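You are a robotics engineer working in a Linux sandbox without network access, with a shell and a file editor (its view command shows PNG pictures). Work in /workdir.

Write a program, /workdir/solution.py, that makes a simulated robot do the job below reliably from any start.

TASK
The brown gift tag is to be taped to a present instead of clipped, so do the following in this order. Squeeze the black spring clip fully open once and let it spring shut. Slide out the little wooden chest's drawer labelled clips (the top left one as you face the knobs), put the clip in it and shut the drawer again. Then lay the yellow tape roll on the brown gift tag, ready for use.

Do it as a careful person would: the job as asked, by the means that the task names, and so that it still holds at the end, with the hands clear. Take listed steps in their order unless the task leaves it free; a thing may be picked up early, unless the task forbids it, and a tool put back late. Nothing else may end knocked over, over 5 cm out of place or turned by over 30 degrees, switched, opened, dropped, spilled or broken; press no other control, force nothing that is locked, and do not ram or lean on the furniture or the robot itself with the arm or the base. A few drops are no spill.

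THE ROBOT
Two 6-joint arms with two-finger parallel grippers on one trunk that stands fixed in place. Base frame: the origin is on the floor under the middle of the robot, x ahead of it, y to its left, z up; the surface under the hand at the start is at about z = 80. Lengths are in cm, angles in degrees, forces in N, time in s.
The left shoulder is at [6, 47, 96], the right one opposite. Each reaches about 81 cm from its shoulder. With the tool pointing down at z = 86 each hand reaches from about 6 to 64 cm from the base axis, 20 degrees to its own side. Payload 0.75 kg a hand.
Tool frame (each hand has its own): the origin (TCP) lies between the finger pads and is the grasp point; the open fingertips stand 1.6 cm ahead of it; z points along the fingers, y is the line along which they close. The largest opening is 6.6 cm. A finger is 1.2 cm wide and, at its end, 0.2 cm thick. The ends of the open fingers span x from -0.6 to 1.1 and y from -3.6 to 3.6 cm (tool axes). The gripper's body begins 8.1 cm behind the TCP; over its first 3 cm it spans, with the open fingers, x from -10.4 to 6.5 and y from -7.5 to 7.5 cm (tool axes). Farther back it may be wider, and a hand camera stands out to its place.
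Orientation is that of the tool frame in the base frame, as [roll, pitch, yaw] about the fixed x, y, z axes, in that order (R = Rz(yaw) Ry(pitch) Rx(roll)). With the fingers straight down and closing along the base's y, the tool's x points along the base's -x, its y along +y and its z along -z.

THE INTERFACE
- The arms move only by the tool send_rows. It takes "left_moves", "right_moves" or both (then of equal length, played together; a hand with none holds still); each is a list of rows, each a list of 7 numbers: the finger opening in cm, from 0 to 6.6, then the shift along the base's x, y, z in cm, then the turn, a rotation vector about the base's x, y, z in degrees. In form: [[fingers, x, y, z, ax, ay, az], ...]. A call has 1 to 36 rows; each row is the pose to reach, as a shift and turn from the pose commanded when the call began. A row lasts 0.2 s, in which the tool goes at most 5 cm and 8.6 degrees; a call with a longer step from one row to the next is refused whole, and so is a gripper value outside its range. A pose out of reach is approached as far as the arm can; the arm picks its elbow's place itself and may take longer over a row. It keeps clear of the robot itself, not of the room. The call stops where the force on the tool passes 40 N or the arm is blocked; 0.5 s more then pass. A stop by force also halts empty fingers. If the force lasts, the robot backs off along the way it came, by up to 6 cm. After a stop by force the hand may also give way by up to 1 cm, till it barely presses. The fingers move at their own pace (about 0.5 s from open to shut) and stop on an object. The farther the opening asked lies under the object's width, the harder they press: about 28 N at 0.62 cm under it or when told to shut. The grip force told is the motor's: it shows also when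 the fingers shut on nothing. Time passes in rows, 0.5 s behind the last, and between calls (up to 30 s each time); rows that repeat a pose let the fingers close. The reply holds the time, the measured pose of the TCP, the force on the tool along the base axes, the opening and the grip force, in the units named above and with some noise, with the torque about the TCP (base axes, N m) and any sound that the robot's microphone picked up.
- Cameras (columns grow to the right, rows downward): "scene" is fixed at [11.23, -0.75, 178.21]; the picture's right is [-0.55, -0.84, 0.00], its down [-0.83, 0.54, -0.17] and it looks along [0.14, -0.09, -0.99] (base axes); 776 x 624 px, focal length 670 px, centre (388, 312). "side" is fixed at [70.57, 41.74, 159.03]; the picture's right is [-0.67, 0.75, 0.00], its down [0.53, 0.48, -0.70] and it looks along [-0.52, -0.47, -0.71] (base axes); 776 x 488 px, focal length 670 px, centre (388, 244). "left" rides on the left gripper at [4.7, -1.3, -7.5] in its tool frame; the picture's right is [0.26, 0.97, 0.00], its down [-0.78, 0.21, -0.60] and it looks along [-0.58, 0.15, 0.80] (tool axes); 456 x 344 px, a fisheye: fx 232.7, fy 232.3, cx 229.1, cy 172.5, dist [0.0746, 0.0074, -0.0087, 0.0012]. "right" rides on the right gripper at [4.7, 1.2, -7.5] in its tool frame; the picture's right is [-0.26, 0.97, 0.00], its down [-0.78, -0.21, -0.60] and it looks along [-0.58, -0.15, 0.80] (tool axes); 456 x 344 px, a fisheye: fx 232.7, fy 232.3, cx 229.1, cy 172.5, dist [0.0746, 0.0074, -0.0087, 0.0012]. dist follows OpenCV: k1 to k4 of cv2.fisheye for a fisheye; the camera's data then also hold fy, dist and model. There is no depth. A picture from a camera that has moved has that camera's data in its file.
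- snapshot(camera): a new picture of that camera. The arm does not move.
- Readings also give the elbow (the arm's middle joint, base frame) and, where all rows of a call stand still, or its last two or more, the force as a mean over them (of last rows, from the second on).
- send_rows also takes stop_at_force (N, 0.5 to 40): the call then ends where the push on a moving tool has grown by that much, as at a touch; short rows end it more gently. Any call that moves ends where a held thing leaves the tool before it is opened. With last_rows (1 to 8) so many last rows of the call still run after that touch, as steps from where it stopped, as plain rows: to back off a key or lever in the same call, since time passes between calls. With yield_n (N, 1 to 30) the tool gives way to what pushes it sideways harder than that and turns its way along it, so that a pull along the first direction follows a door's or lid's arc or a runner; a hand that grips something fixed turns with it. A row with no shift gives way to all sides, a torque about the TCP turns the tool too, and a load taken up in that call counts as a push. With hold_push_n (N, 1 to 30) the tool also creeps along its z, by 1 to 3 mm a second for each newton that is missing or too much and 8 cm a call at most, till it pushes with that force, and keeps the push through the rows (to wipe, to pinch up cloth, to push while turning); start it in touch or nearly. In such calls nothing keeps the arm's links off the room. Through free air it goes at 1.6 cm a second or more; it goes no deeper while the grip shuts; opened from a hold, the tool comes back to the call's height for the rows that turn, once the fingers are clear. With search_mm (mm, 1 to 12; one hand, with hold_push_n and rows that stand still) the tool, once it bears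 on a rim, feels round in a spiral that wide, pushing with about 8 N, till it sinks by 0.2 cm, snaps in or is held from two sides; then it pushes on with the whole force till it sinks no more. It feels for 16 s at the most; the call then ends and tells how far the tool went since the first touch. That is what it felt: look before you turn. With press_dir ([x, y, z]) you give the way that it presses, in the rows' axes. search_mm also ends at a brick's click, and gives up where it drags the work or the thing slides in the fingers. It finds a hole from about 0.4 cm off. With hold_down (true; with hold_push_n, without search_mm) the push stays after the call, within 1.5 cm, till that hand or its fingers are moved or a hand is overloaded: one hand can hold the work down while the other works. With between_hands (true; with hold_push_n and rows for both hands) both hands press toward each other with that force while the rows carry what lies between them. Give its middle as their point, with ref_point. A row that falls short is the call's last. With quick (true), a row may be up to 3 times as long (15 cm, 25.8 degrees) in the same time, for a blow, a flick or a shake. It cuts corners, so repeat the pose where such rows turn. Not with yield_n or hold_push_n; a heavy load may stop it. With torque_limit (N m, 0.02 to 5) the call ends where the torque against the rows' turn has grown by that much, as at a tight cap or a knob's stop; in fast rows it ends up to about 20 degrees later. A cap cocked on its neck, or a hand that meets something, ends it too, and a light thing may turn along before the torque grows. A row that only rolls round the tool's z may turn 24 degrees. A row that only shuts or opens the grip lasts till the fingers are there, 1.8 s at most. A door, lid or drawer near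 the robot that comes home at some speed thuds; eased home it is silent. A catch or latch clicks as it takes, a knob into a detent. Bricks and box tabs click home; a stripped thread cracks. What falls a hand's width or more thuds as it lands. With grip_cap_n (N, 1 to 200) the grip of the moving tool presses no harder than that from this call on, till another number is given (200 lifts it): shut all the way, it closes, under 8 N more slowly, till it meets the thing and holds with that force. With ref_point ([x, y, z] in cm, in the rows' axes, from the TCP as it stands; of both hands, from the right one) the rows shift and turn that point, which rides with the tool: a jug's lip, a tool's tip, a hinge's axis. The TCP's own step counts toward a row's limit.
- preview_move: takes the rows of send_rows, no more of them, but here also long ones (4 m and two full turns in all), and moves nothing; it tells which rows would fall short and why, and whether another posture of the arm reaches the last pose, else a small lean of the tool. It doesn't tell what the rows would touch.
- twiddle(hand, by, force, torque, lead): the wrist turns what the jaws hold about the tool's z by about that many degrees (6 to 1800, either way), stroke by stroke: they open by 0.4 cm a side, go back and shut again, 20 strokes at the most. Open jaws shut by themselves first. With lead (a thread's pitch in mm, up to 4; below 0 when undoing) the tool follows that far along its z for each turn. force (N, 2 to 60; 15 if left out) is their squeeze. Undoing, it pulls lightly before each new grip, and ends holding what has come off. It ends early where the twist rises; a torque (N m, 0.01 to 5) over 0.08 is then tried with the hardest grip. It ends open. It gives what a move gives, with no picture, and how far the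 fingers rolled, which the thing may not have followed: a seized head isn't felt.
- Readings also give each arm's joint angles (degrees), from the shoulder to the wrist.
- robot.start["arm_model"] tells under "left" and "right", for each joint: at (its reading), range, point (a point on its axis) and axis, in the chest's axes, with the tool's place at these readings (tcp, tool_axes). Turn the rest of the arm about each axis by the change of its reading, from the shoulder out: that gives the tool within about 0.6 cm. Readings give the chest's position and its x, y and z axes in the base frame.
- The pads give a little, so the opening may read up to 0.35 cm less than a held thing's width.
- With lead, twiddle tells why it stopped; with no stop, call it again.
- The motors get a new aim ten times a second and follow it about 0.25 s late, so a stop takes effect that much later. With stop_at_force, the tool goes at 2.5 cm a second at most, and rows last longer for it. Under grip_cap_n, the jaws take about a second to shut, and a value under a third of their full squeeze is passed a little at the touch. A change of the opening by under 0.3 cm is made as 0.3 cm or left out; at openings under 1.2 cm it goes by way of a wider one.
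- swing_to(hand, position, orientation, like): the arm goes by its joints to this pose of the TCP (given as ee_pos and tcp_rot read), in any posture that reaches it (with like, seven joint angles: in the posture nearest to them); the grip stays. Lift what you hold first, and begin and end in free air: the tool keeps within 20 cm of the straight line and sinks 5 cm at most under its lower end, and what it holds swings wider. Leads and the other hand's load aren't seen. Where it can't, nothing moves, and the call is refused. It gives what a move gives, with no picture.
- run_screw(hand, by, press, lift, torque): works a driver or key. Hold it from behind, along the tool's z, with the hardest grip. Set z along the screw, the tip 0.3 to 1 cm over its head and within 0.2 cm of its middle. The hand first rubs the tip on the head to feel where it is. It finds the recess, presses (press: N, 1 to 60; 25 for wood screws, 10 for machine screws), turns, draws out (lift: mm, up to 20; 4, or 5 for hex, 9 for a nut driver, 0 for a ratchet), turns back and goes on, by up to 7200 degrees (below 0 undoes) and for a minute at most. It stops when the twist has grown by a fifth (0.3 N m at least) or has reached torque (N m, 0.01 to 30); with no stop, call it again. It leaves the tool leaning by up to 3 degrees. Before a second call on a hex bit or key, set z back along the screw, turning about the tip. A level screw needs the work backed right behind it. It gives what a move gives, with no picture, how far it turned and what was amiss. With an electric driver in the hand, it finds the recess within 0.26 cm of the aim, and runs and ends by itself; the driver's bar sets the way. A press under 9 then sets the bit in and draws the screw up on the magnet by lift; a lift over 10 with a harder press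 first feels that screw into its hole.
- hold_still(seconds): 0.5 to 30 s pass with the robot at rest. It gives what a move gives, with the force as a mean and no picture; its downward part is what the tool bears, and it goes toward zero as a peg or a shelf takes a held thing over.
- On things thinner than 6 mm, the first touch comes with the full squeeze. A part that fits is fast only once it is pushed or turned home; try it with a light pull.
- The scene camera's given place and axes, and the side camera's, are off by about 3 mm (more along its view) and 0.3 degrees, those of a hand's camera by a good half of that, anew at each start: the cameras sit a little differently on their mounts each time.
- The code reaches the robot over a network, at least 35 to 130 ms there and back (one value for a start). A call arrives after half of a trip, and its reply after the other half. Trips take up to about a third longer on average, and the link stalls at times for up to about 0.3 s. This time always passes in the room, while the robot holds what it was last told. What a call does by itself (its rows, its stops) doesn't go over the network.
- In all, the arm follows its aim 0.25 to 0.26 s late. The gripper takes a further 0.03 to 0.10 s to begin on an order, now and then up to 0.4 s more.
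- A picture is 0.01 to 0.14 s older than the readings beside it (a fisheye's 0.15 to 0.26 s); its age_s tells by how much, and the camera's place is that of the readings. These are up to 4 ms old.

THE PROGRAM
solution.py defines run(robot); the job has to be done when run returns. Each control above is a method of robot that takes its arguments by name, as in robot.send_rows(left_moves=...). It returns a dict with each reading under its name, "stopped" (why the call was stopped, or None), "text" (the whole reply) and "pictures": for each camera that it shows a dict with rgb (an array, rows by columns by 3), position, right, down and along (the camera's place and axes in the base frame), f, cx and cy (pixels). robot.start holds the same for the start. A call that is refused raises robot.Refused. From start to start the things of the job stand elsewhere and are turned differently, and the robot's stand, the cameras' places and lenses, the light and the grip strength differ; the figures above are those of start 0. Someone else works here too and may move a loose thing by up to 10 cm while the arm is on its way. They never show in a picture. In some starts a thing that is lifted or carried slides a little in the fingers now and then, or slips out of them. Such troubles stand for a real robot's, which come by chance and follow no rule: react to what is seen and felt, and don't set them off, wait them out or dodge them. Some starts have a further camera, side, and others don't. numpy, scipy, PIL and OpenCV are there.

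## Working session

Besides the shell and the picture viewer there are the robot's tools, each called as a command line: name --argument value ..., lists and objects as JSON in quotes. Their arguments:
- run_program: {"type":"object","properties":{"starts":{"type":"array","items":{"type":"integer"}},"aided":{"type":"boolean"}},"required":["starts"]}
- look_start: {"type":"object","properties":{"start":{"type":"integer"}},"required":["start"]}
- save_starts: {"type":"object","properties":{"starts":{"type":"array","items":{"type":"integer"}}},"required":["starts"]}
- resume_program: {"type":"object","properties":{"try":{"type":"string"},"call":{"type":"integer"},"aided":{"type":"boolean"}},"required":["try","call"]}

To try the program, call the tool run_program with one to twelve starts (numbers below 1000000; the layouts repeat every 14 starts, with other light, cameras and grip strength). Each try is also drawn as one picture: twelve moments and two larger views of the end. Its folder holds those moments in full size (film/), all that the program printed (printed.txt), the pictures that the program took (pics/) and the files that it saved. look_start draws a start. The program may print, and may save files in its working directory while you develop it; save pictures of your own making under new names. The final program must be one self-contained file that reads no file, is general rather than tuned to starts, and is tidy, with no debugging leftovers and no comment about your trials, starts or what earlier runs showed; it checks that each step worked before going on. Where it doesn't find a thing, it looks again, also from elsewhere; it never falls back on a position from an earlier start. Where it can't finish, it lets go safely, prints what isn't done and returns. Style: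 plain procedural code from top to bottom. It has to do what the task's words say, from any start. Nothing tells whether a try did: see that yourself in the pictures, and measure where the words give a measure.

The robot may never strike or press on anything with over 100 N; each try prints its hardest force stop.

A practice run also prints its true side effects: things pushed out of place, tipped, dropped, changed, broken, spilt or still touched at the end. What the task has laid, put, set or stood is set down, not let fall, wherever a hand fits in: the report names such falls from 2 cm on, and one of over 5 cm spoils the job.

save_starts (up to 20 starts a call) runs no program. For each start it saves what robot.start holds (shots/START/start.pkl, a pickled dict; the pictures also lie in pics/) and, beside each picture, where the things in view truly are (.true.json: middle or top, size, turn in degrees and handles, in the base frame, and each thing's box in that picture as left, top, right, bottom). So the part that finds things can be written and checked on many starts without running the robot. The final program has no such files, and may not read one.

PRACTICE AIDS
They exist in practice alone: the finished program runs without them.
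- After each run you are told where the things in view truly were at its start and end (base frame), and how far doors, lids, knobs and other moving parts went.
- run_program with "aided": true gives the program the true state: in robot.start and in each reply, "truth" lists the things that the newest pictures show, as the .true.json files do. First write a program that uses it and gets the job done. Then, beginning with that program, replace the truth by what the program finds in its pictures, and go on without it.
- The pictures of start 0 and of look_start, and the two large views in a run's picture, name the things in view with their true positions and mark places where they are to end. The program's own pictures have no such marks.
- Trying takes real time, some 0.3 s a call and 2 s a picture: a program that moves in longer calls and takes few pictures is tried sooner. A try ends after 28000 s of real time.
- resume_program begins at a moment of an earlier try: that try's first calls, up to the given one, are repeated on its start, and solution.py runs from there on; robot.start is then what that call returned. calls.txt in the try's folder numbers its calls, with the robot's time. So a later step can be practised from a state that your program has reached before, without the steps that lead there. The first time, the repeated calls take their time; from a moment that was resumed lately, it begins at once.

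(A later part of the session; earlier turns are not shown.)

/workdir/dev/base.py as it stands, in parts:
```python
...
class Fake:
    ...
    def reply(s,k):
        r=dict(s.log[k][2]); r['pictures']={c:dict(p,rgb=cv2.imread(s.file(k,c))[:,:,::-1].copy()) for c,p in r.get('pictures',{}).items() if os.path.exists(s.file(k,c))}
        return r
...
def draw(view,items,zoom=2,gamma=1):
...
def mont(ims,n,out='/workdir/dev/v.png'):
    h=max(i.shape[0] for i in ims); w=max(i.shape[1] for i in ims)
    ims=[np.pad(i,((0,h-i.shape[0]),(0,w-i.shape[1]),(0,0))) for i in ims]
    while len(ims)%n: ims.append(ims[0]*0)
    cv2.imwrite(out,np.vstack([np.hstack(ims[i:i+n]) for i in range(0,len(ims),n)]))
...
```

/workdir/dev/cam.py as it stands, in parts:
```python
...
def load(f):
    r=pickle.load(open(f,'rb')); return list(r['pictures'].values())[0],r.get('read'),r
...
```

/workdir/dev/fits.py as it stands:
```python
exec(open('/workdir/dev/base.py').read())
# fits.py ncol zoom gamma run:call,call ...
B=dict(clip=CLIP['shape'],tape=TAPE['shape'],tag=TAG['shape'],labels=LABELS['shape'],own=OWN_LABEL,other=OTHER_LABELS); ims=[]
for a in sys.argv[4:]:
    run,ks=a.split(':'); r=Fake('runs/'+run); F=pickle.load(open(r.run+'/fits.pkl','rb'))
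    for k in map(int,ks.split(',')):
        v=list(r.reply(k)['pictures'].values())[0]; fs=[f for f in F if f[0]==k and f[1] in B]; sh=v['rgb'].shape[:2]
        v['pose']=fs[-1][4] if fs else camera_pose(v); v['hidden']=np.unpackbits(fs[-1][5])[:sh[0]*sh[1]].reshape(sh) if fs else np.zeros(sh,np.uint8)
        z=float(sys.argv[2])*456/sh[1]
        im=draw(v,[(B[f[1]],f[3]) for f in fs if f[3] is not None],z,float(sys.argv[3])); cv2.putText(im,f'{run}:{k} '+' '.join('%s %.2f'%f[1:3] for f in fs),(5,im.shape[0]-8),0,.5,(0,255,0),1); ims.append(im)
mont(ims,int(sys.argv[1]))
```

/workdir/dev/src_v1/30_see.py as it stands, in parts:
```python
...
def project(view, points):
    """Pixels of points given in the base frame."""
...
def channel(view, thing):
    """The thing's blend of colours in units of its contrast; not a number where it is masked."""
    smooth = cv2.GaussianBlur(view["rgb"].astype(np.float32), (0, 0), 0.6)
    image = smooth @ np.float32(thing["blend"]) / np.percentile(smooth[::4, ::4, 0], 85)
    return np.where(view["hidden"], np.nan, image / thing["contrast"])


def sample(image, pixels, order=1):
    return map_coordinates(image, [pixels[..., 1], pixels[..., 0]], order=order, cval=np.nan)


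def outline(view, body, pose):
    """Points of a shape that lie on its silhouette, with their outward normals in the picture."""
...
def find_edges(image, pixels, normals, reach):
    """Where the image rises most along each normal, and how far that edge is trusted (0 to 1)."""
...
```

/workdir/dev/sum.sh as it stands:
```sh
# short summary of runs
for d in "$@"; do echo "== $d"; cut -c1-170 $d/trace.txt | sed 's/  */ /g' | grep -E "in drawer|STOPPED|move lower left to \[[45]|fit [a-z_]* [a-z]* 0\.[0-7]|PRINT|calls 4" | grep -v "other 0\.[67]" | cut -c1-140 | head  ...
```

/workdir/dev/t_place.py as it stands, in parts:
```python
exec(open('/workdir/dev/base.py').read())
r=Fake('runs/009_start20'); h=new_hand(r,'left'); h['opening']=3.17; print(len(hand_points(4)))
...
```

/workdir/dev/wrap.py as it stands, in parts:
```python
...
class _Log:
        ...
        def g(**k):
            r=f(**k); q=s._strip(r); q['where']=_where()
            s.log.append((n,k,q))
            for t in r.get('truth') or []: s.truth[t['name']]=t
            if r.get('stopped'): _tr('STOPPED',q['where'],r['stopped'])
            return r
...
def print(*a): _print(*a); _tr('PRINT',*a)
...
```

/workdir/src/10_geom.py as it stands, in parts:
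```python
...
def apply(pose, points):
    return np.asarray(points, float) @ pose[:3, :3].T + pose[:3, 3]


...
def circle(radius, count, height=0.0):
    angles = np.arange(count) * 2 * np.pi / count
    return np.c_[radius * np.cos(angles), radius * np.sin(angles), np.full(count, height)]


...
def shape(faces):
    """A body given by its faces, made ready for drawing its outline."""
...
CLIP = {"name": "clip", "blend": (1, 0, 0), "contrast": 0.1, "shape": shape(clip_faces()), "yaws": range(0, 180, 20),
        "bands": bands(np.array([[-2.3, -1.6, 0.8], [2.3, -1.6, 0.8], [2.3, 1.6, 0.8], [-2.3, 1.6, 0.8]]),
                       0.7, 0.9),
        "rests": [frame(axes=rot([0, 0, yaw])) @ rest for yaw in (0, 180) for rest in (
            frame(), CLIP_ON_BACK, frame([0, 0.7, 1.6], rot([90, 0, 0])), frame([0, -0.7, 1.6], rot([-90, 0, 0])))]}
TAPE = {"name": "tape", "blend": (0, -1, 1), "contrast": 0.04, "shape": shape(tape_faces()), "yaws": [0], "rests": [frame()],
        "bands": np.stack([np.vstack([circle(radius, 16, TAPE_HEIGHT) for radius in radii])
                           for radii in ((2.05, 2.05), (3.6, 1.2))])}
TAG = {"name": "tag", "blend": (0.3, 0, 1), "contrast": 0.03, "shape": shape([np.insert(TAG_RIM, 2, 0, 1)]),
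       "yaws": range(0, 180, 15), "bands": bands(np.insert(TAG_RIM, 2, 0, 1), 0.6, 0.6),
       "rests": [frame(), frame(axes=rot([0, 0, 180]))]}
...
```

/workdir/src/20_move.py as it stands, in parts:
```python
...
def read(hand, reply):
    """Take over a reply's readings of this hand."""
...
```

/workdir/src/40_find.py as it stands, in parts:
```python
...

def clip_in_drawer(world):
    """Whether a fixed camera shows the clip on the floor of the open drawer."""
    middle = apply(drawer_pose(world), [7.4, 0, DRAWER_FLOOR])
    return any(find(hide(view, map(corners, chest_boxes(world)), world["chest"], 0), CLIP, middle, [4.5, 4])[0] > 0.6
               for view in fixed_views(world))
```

run_program --starts '[34,39,28,30,31,32,33]'

```text
start 34: the program ran to its end; ended at 290 s after 174 calls; force stops 0; side effects: none; picture: runs/010_start34/film.png
truly, at the start (base frame, cm): spring clip jaw middle [34.1, 16.0, 81.2], turned to -0.0 degrees (shut 0.0, open 28.0); clips drawer middle [61.6, 0.8, 90.9], slid to 0.0 (shut 0.0, open 10.5); spring clip middle [34.1, 16.0, 80.6], turned -90.0 degrees; yellow paper tape roll middle [29.1, -11.6, 80.7], turned -164.0 degrees; kraft gift tag middle [34.0, 16.0, 80.0], turned -90.0 degrees; buttons drawer middle [61.6, -10.0, 90.9], slid to 0.0 (shut 0.0, open 10.5); thread drawer middle [61.6, -20.8, 90.9], slid to 0.0 (shut 0.0, open 10.5)
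truly, at the end (base frame, cm): clips drawer middle [61.6, 0.8, 90.9], slid to -0.0 (shut 0.0, open 10.5); yellow paper tape roll middle [34.0, 15.3, 80.8], turned -124.0 degrees; kraft gift tag middle [34.1, 15.3, 80.0], turned -90.0 degrees; wiping cloth middle [39.3, -37.7, 80.3], its own corners [[28.6, -28.0, 80.4], [29.4, -47.8, 80.3], [49.3, -47.0, 80.3], [48.5, -27.3, 80.4]], 100% lying open; big acorn mask middle [57.2, 47.5, 80.2], turned -80.0 degrees; thread drawer middle [61.5, -20.7, 90.9], slid to 0.0 (shut 0.0, open 10.5); leaf card middle [63.0, 46.1, 80.2], turned -80.0 degrees; beech leaf mask middle [63.4, 43.2, 80.2], turned -80.0 degrees
truly, parts that move: spring clip jaw turns from 0 (shut) to 28 (open) degrees: -0 at the start, -0 to 28 on the way, -0 at the end; clips drawer slides from 0 (shut) to 105 (open) mm: 0 at the start, 0 to 104.2 on the way, -0 at the end; buttons drawer slides from 0 (shut) to 105 (open) mm: 0 at the start, 0 to 0 on the way, 0 at the end; thread drawer slides from 0 (shut) to 105 (open) mm: 0 at the start, 0 to 0 on the way, 0 at the end; blocks drawer slides from 0 (shut) to 105 (open) mm: 0 at the start, 0 to 0 on the way, 0 at the end; magnets drawer slides from 0 (shut) to 105 (open) mm: 0 at the start, 0 to 0 on the way, 0 at the end; masks drawer slides from 0 (shut) to 105 (open) mm: 0 at the start, 0 to 0 on the way, 0 at the end; tweezers leg turns from 0 (shut) to 4 (open) degrees: -0 at the start, -0 to -0 on the way, -0 at the end
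While laying the tape on the tag: the tape is not to be seen.
While laying the tape on the tag: the tape is not where it was.
While laying the tape on the tag: the tape is not where it was.
While laying the tape on the tag: the tape is not where it was.
While laying the tape on the tag: the tape is not where it was.
Not done: laying the tape on the tag.
cpu 23 s, 175 calls

start 39: the program ran to its end; ended at 265 s after 161 calls; force stops 0; side effects: none; picture: runs/010_start39/film.png
truly, at the start (base frame, cm): spring clip jaw middle [29.1, 16.0, 81.2], turned to -0.0 degrees (shut 0.0, open 28.0); clips drawer middle [56.6, 0.8, 90.9], slid to 0.0 (shut 0.0, open 10.5); spring clip middle [29.1, 16.0, 80.6], turned -90.0 degrees; inside of the clips drawer top [58.6, 0.8, 89.1], turned -90.0 degrees; yellow paper tape roll middle [23.8, -6.9, 80.7], turned 12.0 degrees; kraft gift tag middle [29.0, 16.0, 80.0], turned -90.0 degrees; wiping cloth middle [34.3, -37.7, 80.3], its own corners [[23.6, -28.0, 80.4], [24.4, -47.7, 80.3], [44.3, -47.0, 80.3], [43.5, -27.3, 80.4]], 100% lying open; scrap dish middle [52.5, 13.5, 81.5], turned -90.0 degrees; thread drawer middle [56.6, -20.8, 90.9], slid to 0.0 (shut 0.0, open 10.5)
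truly, at the end (base frame, cm): spring clip jaw middle [61.4, 1.2, 90.2], turned to -0.0 degrees (shut 0.0, open 28.0); clips drawer middle [56.6, 0.7, 90.9], slid to -0.0 (shut 0.0, open 10.5); spring clip middle [61.4, 1.2, 89.6], turned -84.0 degrees; yellow paper tape roll middle [29.2, 16.0, 80.8], turned 23.0 degrees; kraft gift tag middle [29.1, 16.0, 80.0], turned -90.0 degrees; wiping cloth middle [34.3, -37.7, 80.3], its own corners [[23.6, -28.0, 80.4], [24.4, -47.7, 80.3], [44.3, -47.0, 80.3], [43.5, -27.3, 80.4]], 100% lying open; big acorn mask middle [52.2, 47.5, 80.2], turned -80.0 degrees; thread drawer middle [56.6, -20.8, 90.9], slid to 0.01 (shut 0.0, open 10.5); leaf card middle [58.0, 46.1, 80.2], turned -80.0 degrees; beech leaf mask middle [58.4, 43.2, 80.2], turned -80.0 degrees; bent tweezers middle [57.7, 28.3, 81.0], turned 7.0 degrees; tweezers leg middle [57.3, 28.9, 80.7], turned to -0.0 degrees (shut 0.0, open 4.0); birch leaf mask middle [59.0, 47.2, 80.2], turned -80.0 degrees; maple leaf mask middle [62.6, 44.8, 80.2], turned -80.0 degrees; masks drawer middle [56.6, -20.8, 83.0], slid to 0.01 (shut 0.0, open 10.5)
truly, parts that move: spring clip jaw turns from 0 (shut) to 28 (open) degrees: -0 at the start, -0 to 28 on the way, -0 at the end; clips drawer slides from 0 (shut) to 105 (open) mm: 0 at the start, 0 to 104.2 on the way, -0 at the end; thread drawer slides from 0 (shut) to 105 (open) mm: 0 at the start, 0 to 0.1 on the way, 0.1 at the end; tweezers leg turns from 0 (shut) to 4 (open) degrees: -0 at the start, -0 to -0 on the way, -0 at the end; buttons drawer slides from 0 (shut) to 105 (open) mm: 0 at the start, 0 to 0.1 on the way, 0.1 at the end; blocks drawer slides from 0 (shut) to 105 (open) mm: 0 at the start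, 0 to 0.1 on the way, 0.1 at the end; magnets drawer slides from 0 (shut) to 105 (open) mm: 0 at the start, 0 to 0 on the way, 0 at the end; masks drawer slides from 0 (shut) to 105 (open) mm: 0 at the start, 0 to 0.1 on the way, 0.1 at the end
While squeezing the clip: the clip slipped out of the left hand.
The job is done.
cpu 14 s, 162 calls

start 28: the program ran to its end; ended at 264 s after 160 calls; force stops 0; side effects: none; picture: runs/010_start28/film.png
truly, at the start (base frame, cm): spring clip jaw middle [29.1, 16.0, 81.2], turned to -0.0 degrees (shut 0.0, open 28.0); clips drawer middle [56.6, 0.8, 90.9], slid to 0.0 (shut 0.0, open 10.5); spring clip middle [29.1, 16.0, 80.6], turned -90.0 degrees; yellow paper tape roll middle [27.0, -18.5, 80.7], turned -54.0 degrees; kraft gift tag middle [29.0, 16.0, 80.0], turned -90.0 degrees; buttons drawer middle [56.6, -10.0, 90.9], slid to 0.0 (shut 0.0, open 10.5); thread drawer middle [56.6, -20.8, 90.9], slid to 0.0 (shut 0.0, open 10.5); scrap dish middle [52.5, 13.5, 81.5], turned -90.0 degrees; little drawer chest middle [59.0, -10.0, 88.2], turned -90.0 degrees; magnets drawer middle [56.6, -10.0, 83.0], slid to 0.0 (shut 0.0, open 10.5); bent tweezers middle [57.7, 28.3, 81.0], turned 7.0 degrees; blocks drawer middle [56.6, 0.8, 83.0], slid to 0.0 (shut 0.0, open 10.5); tweezers leg middle [57.3, 28.9, 80.7], turned to -0.0 degrees (shut 0.0, open 4.0); masks drawer middle [56.6, -20.8, 83.0], slid to 0.0 (shut 0.0, open 10.5)
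truly, at the end (base frame, cm): spring clip jaw middle [57.3, -0.3, 90.2], turned to -0.0 degrees (shut 0.0, open 28.0); clips drawer middle [56.6, 0.7, 90.9], slid to -0.0 (shut 0.0, open 10.5); spring clip middle [57.3, -0.3, 89.6], turned -89.0 degrees; yellow paper tape roll middle [28.6, 16.1, 80.8], turned -14.0 degrees; kraft gift tag middle [29.0, 16.0, 80.0], turned -90.0 degrees; wiping cloth middle [34.3, -37.7, 80.3], its own corners [[23.6, -28.0, 80.4], [24.4, -47.7, 80.3], [44.3, -47.0, 80.3], [43.5, -27.3, 80.4]], 100% lying open; thread drawer middle [56.6, -20.8, 90.9], slid to 0.01 (shut 0.0, open 10.5); leaf card middle [58.0, 46.1, 80.2], turned -80.0 degrees; bent tweezers middle [57.7, 28.3, 81.0], turned 7.0 degrees; tweezers leg middle [57.3, 28.9, 80.7], turned to -0.0 degrees (shut 0.0, open 4.0)
truly, parts that move: spring clip jaw turns from 0 (shut) to 28 (open) degrees: -0 at the start, -0 to 28 on the way, -0 at the end; clips drawer slides from 0 (shut) to 105 (open) mm: 0 at the start, 0 to 102.5 on the way, -0 at the end; buttons drawer slides from 0 (shut) to 105 (open) mm: 0 at the start, 0 to 0 on the way, 0 at the end; thread drawer slides from 0 (shut) to 105 (open) mm: 0 at the start, 0 to 0.1 on the way, 0.1 at the end; magnets drawer slides from 0 (shut) to 105 (open) mm: 0 at the start, 0 to 0 on the way, 0 at the end; blocks drawer slides from 0 (shut) to 105 (open) mm: 0 at the start, 0 to 0 on the way, 0 at the end; tweezers leg turns from 0 (shut) to 4 (open) degrees: -0 at the start, -0 to -0 on the way, -0 at the end; masks drawer slides from 0 (shut) to 105 (open) mm: 0 at the start, 0 to 0 on the way, 0 at the end
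While squeezing the clip: the clip slipped out of the left hand.
The job is done.
cpu 15 s, 161 calls

start 30: the program ran to its end; ended at 335 s after 185 calls; force stops 0; side effects: none; picture: runs/010_start30/film.png
truly, at the start (base frame, cm): spring clip jaw middle [34.1, 21.0, 81.2], turned to -0.0 degrees (shut 0.0, open 28.0); clips drawer middle [61.6, 5.8, 90.9], slid to 0.0 (shut 0.0, open 10.5); spring clip middle [34.1, 21.0, 80.6], turned -90.0 degrees; inside of the clips drawer top [63.6, 5.8, 89.1], turned -90.0 degrees; yellow paper tape roll middle [30.8, -15.2, 80.7], turned 39.0 degrees; kraft gift tag middle [34.0, 21.0, 80.0], turned -90.0 degrees; wiping cloth middle [39.3, -32.7, 80.3], its own corners [[28.6, -23.0, 80.4], [29.4, -42.7, 80.3], [49.3, -42.0, 80.3], [48.5, -22.3, 80.4]], 100% lying open
truly, at the end (base frame, cm): spring clip jaw middle [62.4, 5.5, 90.2], turned to -0.0 degrees (shut 0.0, open 28.0); clips drawer middle [61.6, 5.7, 90.9], slid to -0.0 (shut 0.0, open 10.5); spring clip middle [62.4, 5.5, 89.6], turned -90.0 degrees; yellow paper tape roll middle [30.8, -15.2, 80.7], turned 39.0 degrees; kraft gift tag middle [34.0, 21.0, 80.0], turned -90.0 degrees; wiping cloth middle [39.3, -32.7, 80.3], its own corners [[28.6, -23.0, 80.4], [29.4, -42.7, 80.3], [49.3, -42.0, 80.3], [48.5, -22.3, 80.4]], 100% lying open
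truly, parts that move: spring clip jaw turns from 0 (shut) to 28 (open) degrees: -0 at the start, -0 to 28 on the way, -0 at the end; clips drawer slides from 0 (shut) to 105 (open) mm: 0 at the start, 0 to 103.6 on the way, -0 at the end; tweezers leg turns from 0 (shut) to 4 (open) degrees: -0 at the start, -0 to -0 on the way, -0 at the end; buttons drawer slides from 0 (shut) to 105 (open) mm: 0 at the start, 0 to 0 on the way, 0 at the end; thread drawer slides from 0 (shut) to 105 (open) mm: 0 at the start, 0 to 0 on the way, 0 at the end; magnets drawer slides from 0 (shut) to 105 (open) mm: 0 at the start, 0 to 0 on the way, 0 at the end; blocks drawer slides from 0 (shut) to 105 (open) mm: 0 at the start, 0 to 0 on the way, 0 at the end; masks drawer slides from 0 (shut) to 105 (open) mm: 0 at the start, 0 to 0 on the way, 0 at the end
While laying the tape on the tag: a place is out of the left hand's reach.
While laying the tape on the tag: a place is out of the left hand's reach.
While laying the tape on the tag: a place is out of the left hand's reach.
While laying the tape on the tag: a place is out of the left hand's reach.
While laying the tape on the tag: a place is out of the left hand's reach.
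Not done: laying the tape on the tag.
cpu 23 s, 186 calls

start 31: the program ran to its end; ended at 280 s after 167 calls; force stops 0; side effects: none; picture: runs/010_start31/film.png
truly, at the start (base frame, cm): spring clip jaw middle [29.1, 21.0, 81.2], turned to -0.0 degrees (shut 0.0, open 28.0); clips drawer middle [56.6, 5.8, 90.9], slid to 0.0 (shut 0.0, open 10.5); spring clip middle [29.1, 21.0, 80.6], turned -90.0 degrees; yellow paper tape roll middle [43.8, -16.1, 80.7], turned 48.0 degrees; kraft gift tag middle [29.0, 21.0, 80.0], turned -90.0 degrees; wiping cloth middle [34.3, -32.7, 80.3], its own corners [[23.6, -23.0, 80.4], [24.4, -42.7, 80.3], [44.3, -42.0, 80.3], [43.5, -22.3, 80.4]], 100% lying open; buttons drawer middle [56.6, -5.0, 90.9], slid to 0.0 (shut 0.0, open 10.5); scrap dish middle [52.5, 18.5, 81.5], turned -90.0 degrees; blocks drawer middle [56.6, 5.8, 83.0], slid to 0.0 (shut 0.0, open 10.5)
truly, at the end (base frame, cm): spring clip jaw middle [57.5, 5.9, 90.2], turned to -0.0 degrees (shut 0.0, open 28.0); clips drawer middle [56.6, 5.7, 90.9], slid to -0.0 (shut 0.0, open 10.5); spring clip middle [57.5, 5.9, 89.6], turned -72.0 degrees; yellow paper tape roll middle [29.1, 21.2, 80.8], turned 50.0 degrees; kraft gift tag middle [29.1, 21.2, 80.0], turned -90.0 degrees; wiping cloth middle [34.3, -32.7, 80.3], its own corners [[23.6, -23.0, 80.4], [24.4, -42.7, 80.3], [44.3, -42.0, 80.3], [43.5, -22.3, 80.4]], 100% lying open; big acorn mask middle [52.2, 52.5, 80.2], turned -80.0 degrees; slim acorn mask middle [54.7, 51.8, 80.2], turned -80.0 degrees; round acorn mask middle [55.9, 50.1, 80.2], turned -80.0 degrees; bent tweezers middle [57.7, 33.3, 81.0], turned 7.0 degrees; tweezers leg middle [57.3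, 33.9, 80.7], turned to -0.0 degrees (shut 0.0, open 4.0); beech leaf mask middle [58.4, 48.2, 80.2], turned -80.0 degrees; leaf card middle [58.0, 51.1, 80.2], turned -80.0 degrees; thread drawer middle [56.6, -15.8, 90.9], slid to 0.01 (shut 0.0, open 10.5); scrap dish middle [52.5, 18.5, 81.5], turned -90.0 degrees; birch leaf mask middle [59.0, 52.2, 80.2], turned -80.0 degrees
truly, parts that move: spring clip jaw turns from 0 (shut) to 28 (open) degrees: -0 at the start, -0 to 28 on the way, -0 at the end; clips drawer slides from 0 (shut) to 105 (open) mm: 0 at the start, 0 to 102.6 on the way, -0 at the end; buttons drawer slides from 0 (shut) to 105 (open) mm: 0 at the start, 0 to 0 on the way, 0 at the end; blocks drawer slides from 0 (shut) to 105 (open) mm: 0 at the start, 0 to 0 on the way, 0 at the end; tweezers leg turns from 0 (shut) to 4 (open) degrees: -0 at the start, -0 to -0 on the way, -0 at the end; thread drawer slides from 0 (shut) to 105 (open) mm: 0 at the start, 0 to 0.1 on the way, 0.1 at the end; magnets drawer slides from 0 (shut) to 105 (open) mm: 0 at the start, 0 to 0 on the way, 0 at the end; masks drawer slides from 0 (shut) to 105 (open) mm: 0 at the start, 0 to 0 on the way, 0 at the end
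The job is done.
cpu 15 s, 168 calls

start 32: the program ran to its end; ended at 378 s after 231 calls; force stops 0; side effects: none; picture: runs/010_start32/film.png
truly, at the start (base frame, cm): spring clip jaw middle [29.1, 21.0, 81.2], turned to -0.0 degrees (shut 0.0, open 28.0); clips drawer middle [56.6, 5.8, 90.9], slid to 0.0 (shut 0.0, open 10.5); spring clip middle [29.1, 21.0, 80.6], turned -90.0 degrees; yellow paper tape roll middle [35.0, -2.4, 80.7], turned 61.0 degrees; kraft gift tag middle [29.0, 21.0, 80.0], turned -90.0 degrees; buttons drawer middle [56.6, -5.0, 90.9], slid to 0.0 (shut 0.0, open 10.5); thread drawer middle [56.6, -15.8, 90.9], slid to 0.0 (shut 0.0, open 10.5); scrap dish middle [52.5, 18.5, 81.5], turned -90.0 degrees; little drawer chest middle [59.0, -5.0, 88.2], turned -90.0 degrees; magnets drawer middle [56.6, -5.0, 83.0], slid to 0.0 (shut 0.0, open 10.5); wiping cloth middle [34.3, -32.7, 80.3], its own corners [[23.6, -23.0, 80.4], [24.4, -42.7, 80.3], [44.3, -42.0, 80.3], [43.5, -22.3, 80.4]], 100% lying open; masks drawer middle [56.6, -15.8, 83.0], slid to 0.0 (shut 0.0, open 10.5); blocks drawer middle [56.6, 5.8, 83.0], slid to 0.0 (shut 0.0, open 10.5)
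truly, at the end (base frame, cm): clips drawer middle [56.6, 5.8, 90.9], slid to -0.0 (shut 0.0, open 10.5); yellow paper tape roll middle [28.8, 21.1, 80.8], turned 90.0 degrees; kraft gift tag middle [29.1, 21.1, 80.0], turned -90.0 degrees; wiping cloth middle [34.3, -32.7, 80.3], its own corners [[23.6, -23.0, 80.4], [24.4, -42.7, 80.3], [44.3, -42.0, 80.3], [43.5, -22.3, 80.4]], 100% lying open; bent tweezers middle [57.7, 33.5, 81.0], turned 0.0 degrees; tweezers leg middle [57.3, 34.2, 80.7], turned to -0.0 degrees (shut 0.0, open 4.0); leaf card middle [58.0, 51.1, 80.2], turned -80.0 degrees; scrap dish middle [52.5, 18.5, 81.5], turned -90.0 degrees; thread drawer middle [56.5, -15.7, 90.9], slid to 0.0 (shut 0.0, open 10.5); woodgrain stamp middle [62.0, 28.2, 80.4], turned -87.0 degrees
truly, parts that move: spring clip jaw turns from 0 (shut) to 28 (open) degrees: -0 at the start, -0 to 28 on the way, -0 at the end; clips drawer slides from 0 (shut) to 105 (open) mm: 0 at the start, 0 to 103.1 on the way, -0 at the end; buttons drawer slides from 0 (shut) to 105 (open) mm: 0 at the start, 0 to 0 on the way, 0 at the end; thread drawer slides from 0 (shut) to 105 (open) mm: 0 at the start, 0 to 0 on the way, 0 at the end; magnets drawer slides from 0 (shut) to 105 (open) mm: 0 at the start, 0 to 0 on the way, 0 at the end; masks drawer slides from 0 (shut) to 105 (open) mm: 0 at the start, 0 to 0 on the way, 0 at the end; blocks drawer slides from 0 (shut) to 105 (open) mm: 0 at the start, 0 to 0.1 on the way, 0.1 at the end; tweezers leg turns from 0 (shut) to 4 (open) degrees: -0 at the start, -0 to -0 on the way, -0 at the end
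While laying the tape on the tag: the tape is not to be seen.
While laying the tape on the tag: the tape is not where it was.
While laying the tape on the tag: the tape does not lie on the tag.
The job is done.
cpu 25 s, 232 calls

start 33: the program ran to its end; ended at 330 s after 209 calls; force stops 0; side effects: none; picture: runs/010_start33/film.png
truly, at the start (base frame, cm): spring clip jaw middle [34.1, 21.0, 81.2], turned to -0.0 degrees (shut 0.0, open 28.0); clips drawer middle [61.6, 5.8, 90.9], slid to 0.0 (shut 0.0, open 10.5); spring clip middle [34.1, 21.0, 80.6], turned -90.0 degrees; yellow paper tape roll middle [37.3, -8.2, 80.7], turned -109.0 degrees; kraft gift tag middle [34.0, 21.0, 80.0], turned -90.0 degrees; buttons drawer middle [61.6, -5.0, 90.9], slid to 0.0 (shut 0.0, open 10.5); thread drawer middle [61.6, -15.8, 90.9], slid to 0.0 (shut 0.0, open 10.5); scrap dish middle [57.5, 18.5, 81.5], turned -90.0 degrees; wiping cloth middle [39.3, -32.7, 80.3], its own corners [[28.6, -23.0, 80.4], [29.4, -42.7, 80.3], [49.3, -42.0, 80.3], [48.5, -22.3, 80.4]], 100% lying open
truly, at the end (base frame, cm): clips drawer middle [61.6, 5.6, 90.9], slid to -0.0 (shut 0.0, open 10.5); yellow paper tape roll middle [33.9, 20.9, 80.8], turned -74.0 degrees; kraft gift tag middle [34.1, 20.8, 80.0], turned -90.0 degrees; wiping cloth middle [39.3, -32.7, 80.3], its own corners [[28.6, -23.0, 80.4], [29.4, -42.7, 80.3], [49.3, -42.0, 80.3], [48.5, -22.3, 80.4]], 100% lying open; bent tweezers middle [62.6, 33.3, 81.0], turned 6.0 degrees; tweezers leg middle [62.2, 33.9, 80.7], turned to -0.0 degrees (shut 0.0, open 4.0)
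truly, parts that move: spring clip jaw turns from 0 (shut) to 28 (open) degrees: -0 at the start, -0 to 28 on the way, -0 at the end; clips drawer slides from 0 (shut) to 105 (open) mm: 0 at the start, 0 to 100.7 on the way, -0 at the end; buttons drawer slides from 0 (shut) to 105 (open) mm: 0 at the start, 0 to 0.1 on the way, 0.1 at the end; thread drawer slides from 0 (shut) to 105 (open) mm: 0 at the start, 0 to 0.2 on the way, 0.2 at the end; tweezers leg turns from 0 (shut) to 4 (open) degrees: -0 at the start, -0 to -0 on the way, -0 at the end; magnets drawer slides from 0 (shut) to 105 (open) mm: 0 at the start, 0 to 0 on the way, 0 at the end; blocks drawer slides from 0 (shut) to 105 (open) mm: 0 at the start, 0 to 0.1 on the way, 0.1 at the end; masks drawer slides from 0 (shut) to 105 (open) mm: 0 at the start, 0 to 0.1 on the way, 0.1 at the end
While laying the tape on the tag: the tape does not lie on the tag.
While laying the tape on the tag: the tape does not lie on the tag.
The job is done.
cpu 21 s, 210 calls
```

```bash
cd /workdir; N=9 sh dev/sum.sh runs/010_start34 runs/010_start39 runs/010_start28 runs/010_start30 runs/010_start31 runs/010_start32 runs/010_start33; t() { cut -c1-150 runs/$1/trace.txt | sed 's/  */ /g' | awk -v a=$2 -v b=$3 '$1>=a && $1<=b' | cut -c1-${4:-120}; }; echo; t 010_start34 150 162 100; echo;  t 010_start30 112 135 100
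```

```text
== runs/010_start34
 45 fit squeeze_clip clip 0.79 [ 35.91 6.17 85.72 -47.07 -2.32 -0.71]
 74 go slide_drawer left to [53.88 1. 92.5 ] calls 4 miss [ 0.11 -0.1 0.12 -0.02 0.03 -0.25]
 92 in drawer [51.45 -0.09 91.58] [ 0.26 -0.25 -0.93] room 0.22959068029088048
 99 move lower left to [51.45 -0.09 91.58] miss [-0.15 -0.02 -0.16 0.17 0.31 0.04] F [-22.8, 25.3, -3.8]
101 move lower left to [49.46 1.56 98.49] miss [ 0.04 0.08 -1.05 0.36 0.33 0.05] F [10.8, -12.8, -2.5]
134 go close_in left to [ 29.33 -11.42 82.99] calls 4 miss [-0.09 -0.1 0.11 -0.43 0.08 -0.13]
149 fit lay_tape tape 0.64 [ 34.13 15.37 80.07 -0.2 -1.11 -12.73]
149 PRINT While laying the tape on the tag: the tape is not to be seen.
151 fit lay_tape tag 0.59 [57.72 24.46 79.93 0.3 2.26 -0.42]
== runs/010_start39
 33 STOPPED ['squeeze_clip', 'lift', 'move', 'send'] stopped in row 6 (left hand): the held thing left the tool; the commanded pose is now t
 33 PRINT While squeezing the clip: the clip slipped out of the left hand.
 55 go travel right to [35.27 0.67 92.77] calls 4 miss [-0.17 0.01 -0.04 -0.12 -0.08 0.01]
107 in drawer [46.99 0.19 91.41] [ 0.17 -0.17 -0.97] room 0.4334467454612147
114 move lower left to [46.99 0.19 91.41] miss [-0.01 -0.01 0.33 -0.32 -0.1 0.04] F [5.5, -7.8, 6.3]
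116 move lower left to [45.72 1.45 98.19] miss [ 0.18 -0.11 0.17 -0.08 -0.12 -0.13] F [8.8, -10.8, -1.3]
119 fit stow_clip clip 0.75 [ 44.43 0.68 88.94 0.67 2.33 -166.93]
161 PRINT The job is done.
== runs/010_start28
 31 STOPPED ['squeeze_clip', 'lift', 'move', 'send'] stopped in row 6 (left hand): the held thing left the tool; the commanded pose is now t
 31 PRINT While squeezing the clip: the clip slipped out of the left hand.
102 in drawer [47.3 0.56 91.37] [ 0.17 -0.17 -0.97] room 0.4324712412693838
110 go lower left to [47.12 0.74 92.34] calls 4 miss [-0.28 0.2 -0.88 0.51 0.94 -0.04]
111 move lower left to [47.3 0.56 91.37] miss [ 0.2 0.03 0.67 -0.31 -0.75 0.01] F [-19.2, 24.0, -5.7]
114 move lower left to [45.92 1.75 98. ] miss [ 0.22 -0.22 -0.16 -0.21 0.12 0.14] F [6.8, -7.6, -4.5]
117 fit stow_clip clip 0.00 None
160 PRINT The job is done.
== runs/010_start30
 87 in drawer [52.62 5.59 91.41] [ 0.34 0. -0.94] room 0.35821929548830195
 93 move lower left to [52.62 5.59 91.41] miss [-0.12 0.05 -0.24 0.31 0.3 -0.04] F [-19.8, 19.3, -1.5]
 95 move lower left to [50.15 5.61 98.05] miss [ 0.27 -0.01 -0.67 0.1 0.2 0.19] F [-1.7, 3.6, -10.1]
126 PRINT While laying the tape on the tag: a place is out of the left hand's reach.
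139 PRINT While laying the tape on the tag: a place is out of the left hand's reach.
152 PRINT While laying the tape on the tag: a place is out of the left hand's reach.
161 go travel left to [ 28.3 -11.03 90.46] calls 4 miss [ 0.02 -0.05 0.09 -0.05 -0.07 -0.1 ]
166 PRINT While laying the tape on the tag: a place is out of the left hand's reach.
175 go travel left to [ 28.3 -11.03 90.42] calls 4 miss [-0.13 0.4 -0.64 0.96 0.02 -0.11]
== runs/010_start31
 85 in drawer [47.22 5.78 91.26] [ 0.11 -0.06 -0.99] room 0.6593972734657784
 94 go lower left to [47.12 5.84 92.25] calls 4 miss [ 0.02 -0.03 0.06 -0.21 0.1 0.19]
 95 move lower left to [47.22 5.78 91.26] miss [-0.27 0.16 -0.31 -0.12 0.12 -0.45] F [17.6, -19.9, 10.2]
 98 move lower left to [46.6 6.22 98.71] miss [ 0.24 0.03 -0.49 0.21 0.07 0.4 ] F [-5.6, 6.7, -3.7]
112 go slide_drawer left to [38.48 5.62 92.58] calls 4 miss [ 0.07 -0.06 0.01 0.03 -0.04 0.01]
167 PRINT The job is done.
== runs/010_start32
 45 fit squeeze_clip clip 0.79 [ 29.89 9.95 85.21 -46.59 0.02 0.06]
 85 in drawer [46.92 6.26 91.36] [ 0.11 -0.06 -0.99] room 0.672900076165276
 95 go lower left to [46.81 6.32 92.35] calls 4 miss [-0.12 0.12 -0.08 0.14 0.08 -0.31]
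 96 move lower left to [46.92 6.26 91.36] miss [-0.01 0.09 0.12 -0.06 -0.39 0.13] F [-19.6, 19.9, -3.2]
 98 move lower left to [45.98 6.62 98.49] miss [ 0.32 0.16 -0.29 0.11 0.34 0.58] F [-2.9, 2.7, -9.0]
145 fit lay_tape tape 0.63 [28.46 21.36 80.23 -1.29 -0.82 -5.18]
145 PRINT While laying the tape on the tag: the tape is not to be seen.
147 fit lay_tape tag 0.58 [ 50.24 28.53 79.69 -2.41 3. -89.82]
148 fit lay_tape tag 0.65 [ 18.27 -17.15 79.97 -0.3 0.74 90.38]
== runs/010_start33
 37 go travel right to [40.67 0.72 93.03] calls 4 miss [ 0.1 -0.04 -0.08 0.02 0.06 -0.32]
 89 in drawer [52.41 5.41 91.41] [ 0.17 -0.17 -0.97] room 0.4278173297876167
 98 go lower left to [52.24 5.58 92.38] calls 4 miss [ 0.07 0.03 0.07 -0.03 -0.09 -0.03]
 99 move lower left to [52.41 5.41 91.41] miss [-0.15 0.2 -0.15 0.25 0.22 0.03] F [-16.1, 13.2, -2.9]
101 move lower left to [51.08 6.79 98.07] miss [ 0.08 -0.1 0.34 -0.21 -0.46 0.01] F [15.1, -15.1, 0.1]
145 fit lay_tape tag 0.67 [ 36.21 19.14 79.19 4.14 0.13 179.62]
145 PRINT While laying the tape on the tag: the tape does not lie on the tag.
147 fit lay_tape tag 0.59 [55.41 36.67 80.34 -1.58 -1.02 89.84]
148 fit lay_tape tag 0.64 [ 22.93 2.62 80.4 -1.83 0.56 -89.4 ]

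150 go travel left to [ 28. 42. 108.] calls 1 miss [ 0.52 -0.44 0.98 -0.64 -0.44 0.73]
150 go travel right to [ 28. -42. 108.] calls 0 miss [0.55 0.02 2.1 1.16 0.24 1.88]
151 fit lay_tape tape 0.95 [ 34.17 15.05 80.44 -0.32 -0.29 -55.5 ]
151 fit lay_tape tag 0.59 [57.72 24.46 79.93 0.3 2.26 -0.42]
152 fit lay_tape tag 0.86 [55.73 35.39 80.49 0.24 -2.83 90.95]
154 go travel left to [32.18 16.2 91.27] calls 2 miss [ 0.05 -0.08 -0.08 -0.17 -0.21 -0.33]
155 fit lay_tape tape 0.39 [33.42 16.92 80.22 0.01 0.65 -7.3 ]
155 PRINT While laying the tape on the tag: the tape is not where it was.
156 go travel left to [ 28. 42. 108.] calls 1 miss [ 0.14 -0.35 0.08 -0.05 -0.31 0.37]
156 go travel right to [ 28. -42. 108.] calls 0 miss [0.55 0.02 2.1 1.16 0.24 1.88]
157 fit lay_tape tape 0.95 [ 34.17 15.04 80.44 -0.44 -0.14 -58.32]
157 fit lay_tape tag 0.58 [57.72 24.46 79.93 0.3 2.25 -0.43]
158 fit lay_tape tag 0.85 [55.73 35.39 80.48 0.21 -2.89 90.94]
160 go travel left to [32.18 16.19 91.26] calls 2 miss [-0.1 -0.14 -0.02 -0.29 -0.25 -0.15]
161 fit lay_tape tape 0.38 [ 33.77 16.93 79.68 0.12 0.48 -10.97]
161 PRINT While laying the tape on the tag: the tape is not where it was.
162 go travel left to [ 28. 42. 108.] calls 1 miss [-0.13 -0.18 0.06 0.04 -0.32 -0.03]
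162 go travel right to [ 28. -42. 108.] calls 0 miss [0.55 0.02 2.1 1.16 0.24 1.88]

112 move slide_drawer left to [55.52 5.54 91.88] miss [-0.24 0.14 -0.06 0.13 0.55 0.76] F [-24.1, 28
113 grip slide_drawer left 3.8 200 -> 3.82 0.1 []
114 move slide_drawer left to [51.06 5.64 96.12] miss [ 0.11 -0.62 -0.24 -0.27 -0.35 -0.8 ] F [17.4,
115 grip slide_drawer left 6.6 200 -> 6.6 0.0 []
116 fit shut_drawer other 0.99 [55.47 5.71 91.1 0.04 -0.02 0.16]
116 fit shut_drawer own 1.00 [55.52 5.7 91.09 0.08 -0.06 0.17]
116 drawer out -0.06 [55.47 5.7 91.09]
117 go travel left to [ 28. 42. 108.] calls 1 miss [ 0.48 -0.19 2.46 -1.84 -0.73 1.31]
117 go travel right to [ 28. -42. 108.] calls 0 miss [0.38 0.19 2.06 1.03 0.19 1.66]
118 fit lay_tape tape 0.99 [ 30.3 -14.49 80.12 1.6 -0.63 175.81]
118 fit lay_tape tag 1.00 [33.48 21.67 80.1 0.62 -0.55 90.05]
121 go travel left to [ 28.3 -11.03 90.44] calls 3 miss [-0.07 -0.04 0.14 -0.19 0.17 0.07]
122 fit lay_tape tape 0.97 [ 31.81 -15.44 79.99 0.07 -0.4 -56.64]
124 go travel left to [ 31.08 -14.18 84.87] calls 2 miss [ 0.09 -0.06 -0.01 -0.17 -0.1 0.07]
125 fit lay_tape tape 0.92 [ 31.78 -15.4 79.97 -0.48 -0.94 -51.61]
126 go close_in left to [ 31.48 -14.87 83.04] calls 1 miss [-0.06 0.02 0.03 0.05 -0.07 0.11]
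126 PRINT While laying the tape on the tag: a place is out of the left hand's reach.
127 grip free_hands left 6.6 200 -> 6.6 0.1 []
128 move free_hands left to [ 29.96 -12.3 89.43] miss [ 0.02 -0.18 -0.26 -0.2 0.32 0.04] F [12.8, -2
129 grip free_hands left 6.6 200 -> 6.6 0.0 []
130 go travel left to [ 28. 42. 108.] calls 1 miss [ 0.37 -0.25 2.53 0.17 -1.32 -0.04]
130 go travel right to [ 28. -42. 108.] calls 0 miss [0.38 0.19 2.06 1.03 0.19 1.66]
131 fit lay_tape tape 0.99 [ 30.3 -14.48 80.12 1.53 -0.6 175.5 ]
131 fit lay_tape tag 1.00 [33.48 21.66 80.11 0.77 -0.51 90.05]
134 go travel left to [ 28.3 -11.03 90.44] calls 3 miss [ 0.06 0.01 0.15 -0.07 -0.4 0.21]
135 fit lay_tape tape 0.96 [ 31.8 -15.47 80. -0.39 -0.27 -54.58]
```

```bash
cd /workdir; python dev/fits.py 3 1 0.8 010_start34:149,151,152 010_start32:145 010_start33:145 010_start28:117 && cp dev/v.png dev/v1.png
```

```text
(no output)
```

View /workdir/dev/v1.png

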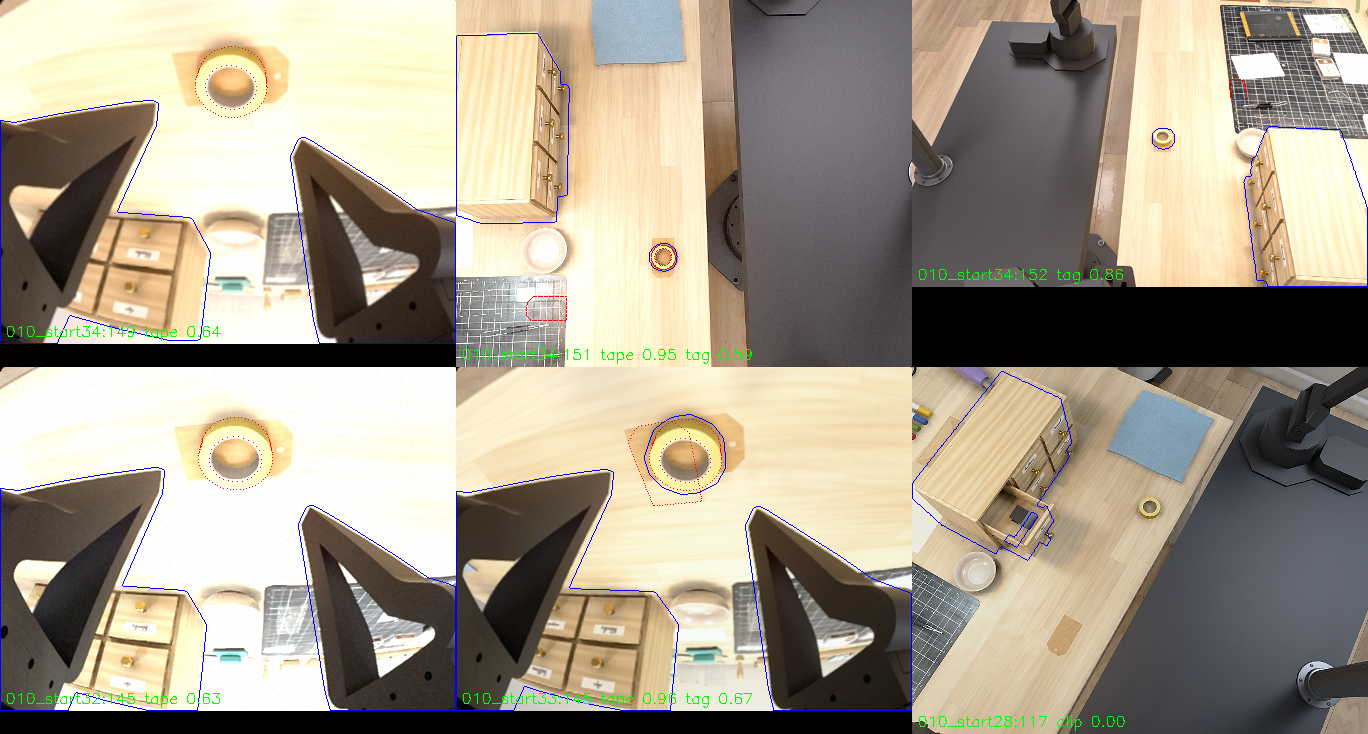

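```bash
cd /workdir; cat > dev/colours.py <<'E'
exec(open('/workdir/dev/base.py').read())
def col(v,P):
    u=project(v,P); return np.array([np.nanmedian(sample(v['rgb'][:,:,c].astype(float),u)) for c in range(3)])
for run in sorted(glob.glob('runs/009*')+glob.glob('runs/010*')):
    r=Fake(run); F=pickle.load(open(run+'/fits.pkl','rb')); done=set()
    for f in F:
        if f[1]=='tag' and f[2]>.9:
            k=f[0]; cam=list(r.log[k][2]['pictures'])[0]
            t=[g for g in F if g[0]==k and g[1]=='tape' and g[2]>.8]
            if cam in done or not t: continue
            done.add(cam); v=r.reply(k)['pictures'][cam]; v['pose']=f[4]
            a=col(v,apply(f[3],TAG['bands'][0])); b=col(v,apply(f[3],TAG['bands'][1])); c=col(v,apply(t[0][3],circle(2.05,16,1.5))); d=col(v,apply(t[0][3],circle(2.4,16,.7)[6:11]))
            print(run[-7:],cam[:2],'tag',a.astype(int),'table',b.astype(int),'top',c.astype(int),'side',d.astype(int))
E
python dev/colours.py 2>&1 | grep -v Warn
cat > dev/t_dr.py <<'E'
exec(open('/workdir/dev/base.py').read())
ims=[]
for run in sorted(glob.glob('runs/010*')):
    r=Fake(run); F=pickle.load(open(run+'/fits.pkl','rb'))
    for f in F:
        if 'clip_in_drawer' in f[6]:
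            k=f[0]; cam=list(r.log[k][2]['pictures'])[0]; v=r.reply(k)['pictures'][cam]; v['pose']=f[4]; v['hidden']=np.unpackbits(f[5])[:v['rgb'][:,:,0].size].reshape(v['rgb'].shape[:2])
            o=[g for g in F if g[1]=='own' and g[0]<k][-1][3]; u=project(v,apply(o,[7.4,0,-2.1]))*2.5
            im=draw(v,[(CLIP['shape'],f[3])] if f[3] is not None else [],2.5,.8); x,y=u.astype(int); im=im[max(0,y-140):y+140,max(0,x-140):x+140].copy()
            cv2.putText(im,f'{run[-2:]} {cam} {f[2]:.2f}',(5,15),0,.5,(0,200,0),2); ims.append(im)
mont(ims,4)
E
python dev/t_dr.py
```

```text
start21 sc tag [219 167 109] table [235 202 158] top [239 203 106] side [141 111  42]
start21 le tag [254 214 142] table [254 253 215] top [253 213 100] side [205 159  63]
start22 sc tag [196 141  85] table [214 173 127] top [221 185  86] side [131  98  34]
start22 le tag [224 173 109] table [229 196 150] top [222 181  78] side [175 140  55]
start23 sc tag [209 160 101] table [229 196 149] top [245 211 106] side [136 110  33]
start23 le tag [202 156 104] table [215 186 146] top [193 150  67] side [173 140  57]
start24 sc tag [215 176 118] table [231 213 170] top [233 215 103] side [158 136  63]
start24 le tag [254 217 145] table [254 254 219] top [251 217 100] side [167 142  53]
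start25 sc tag [190 146  97] table [207 178 143] top [217 188  92] side [133 105  45]
start25 le tag [202 153 103] table [216 186 149] top [186 147  69] side [165 135  56]
start28 sc tag [185 144  94] table [204 178 141] top [214 189  92] side [113  86  27]
start28 le tag [235 188 129] table [254 243 200] top [242 206  95] side [143 121  42]
start30 sc tag [220 167 103] table [235 201 149] top [236 208 103] side [189 156  81]
start31 sc tag [220 172 110] table [238 207 160] top [242 211  98] side [182 156  86]
start31 le tag [208 159 101] table [233 191 142] top [221 167  73] side [184 145  55]
start32 sc tag [238 164  97] table [254 199 142] top [254 215 104] side [185 135  60]
start32 le tag [234 194 138] table [251 233 190] top [251 218 101] side [206 173  73]
start33 sc tag [211 158  98] table [231 194 146] top [237 204  98] side [202 166  93]
start33 le tag [219 173 115] table [241 210 163] top [224 184  82] side [184 150  58]
start34 sc tag [253 194 125] table [253 232 183] top [254 235 132] side [177 127  44]
start34 le tag [254 222 145] table [254 254 204] top [254 243 112] side [251 196  81]
start39 sc tag [197 143  85] table [215 175 126] top [226 185  82] side [103  74  13]
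start39 le tag [192 148  99] table [203 174 144] top [184 149  64] side [161 128  48]
```

View /workdir/dev/v.png

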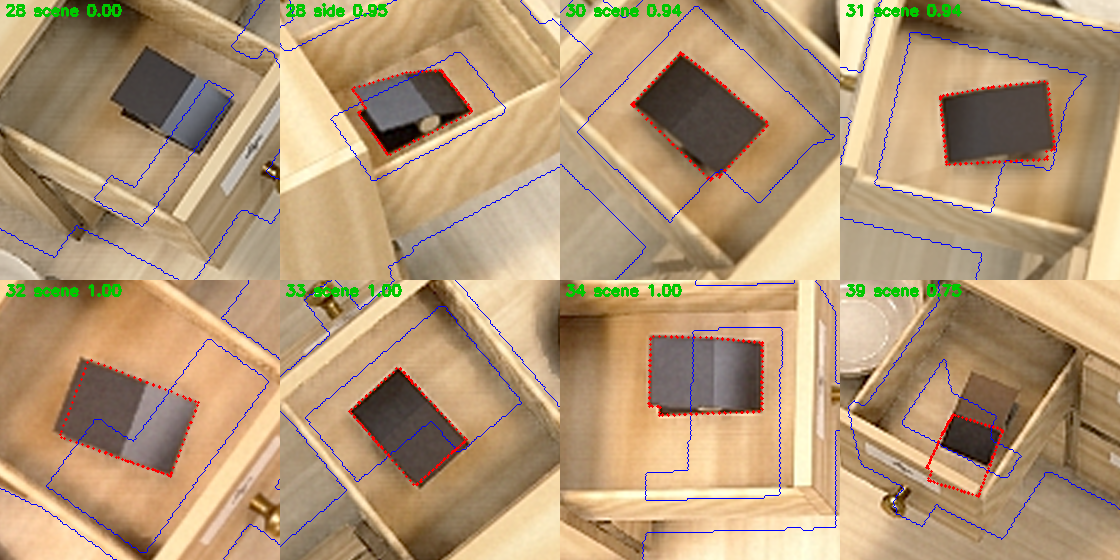

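```bash
cd /workdir; cat > dev/t_edge.py <<'E'
exec(open('/workdir/dev/base.py').read())
ims=[]
for a in sys.argv[1:]:
    run,k=a.split(':'); k=int(k); r=Fake('runs/'+run); F=pickle.load(open(r.run+'/fits.pkl','rb'))
    f=[g for g in F if g[0]==k and g[1]=='tape'][0]; cam=list(r.log[k][2]['pictures'])[0]; v=r.reply(k)['pictures'][cam]; v['pose']=f[4]; v['hidden']=np.zeros(v['rgb'].shape[:2],bool)
    im=channel(v,TAPE); P,N=outline(v,TAPE['shape'],f[3]); u=project(v,apply(f[3],P)); e,t=find_edges(im,u,N,2)
    c=u.mean(0).astype(int); c=np.maximum(c,55); Z=3
    for pic in (v['rgb'][:,:,::-1],cv2.cvtColor(np.uint8(np.clip(255+im*18,0,255)),cv2.COLOR_GRAY2BGR)):
        o=cv2.resize(pic[c[1]-55:c[1]+55,c[0]-55:c[0]+55],None,fx=Z,fy=Z,interpolation=cv2.INTER_CUBIC)
        if pic is not None and len(ims)%2:
            for p,q,w in zip(u,e,t): cv2.circle(o,tuple(np.int32((p-c+55.5)*Z)),1,(0,200,0) if w>.6 and norm(p-q)<1.2 else (0,0,255),-1)
        ims.append(o)
mont(ims,4)
E
python dev/t_edge.py 010_start34:149 010_start34:155 010_start32:145 010_start33:145
```

```text
(no output)
```

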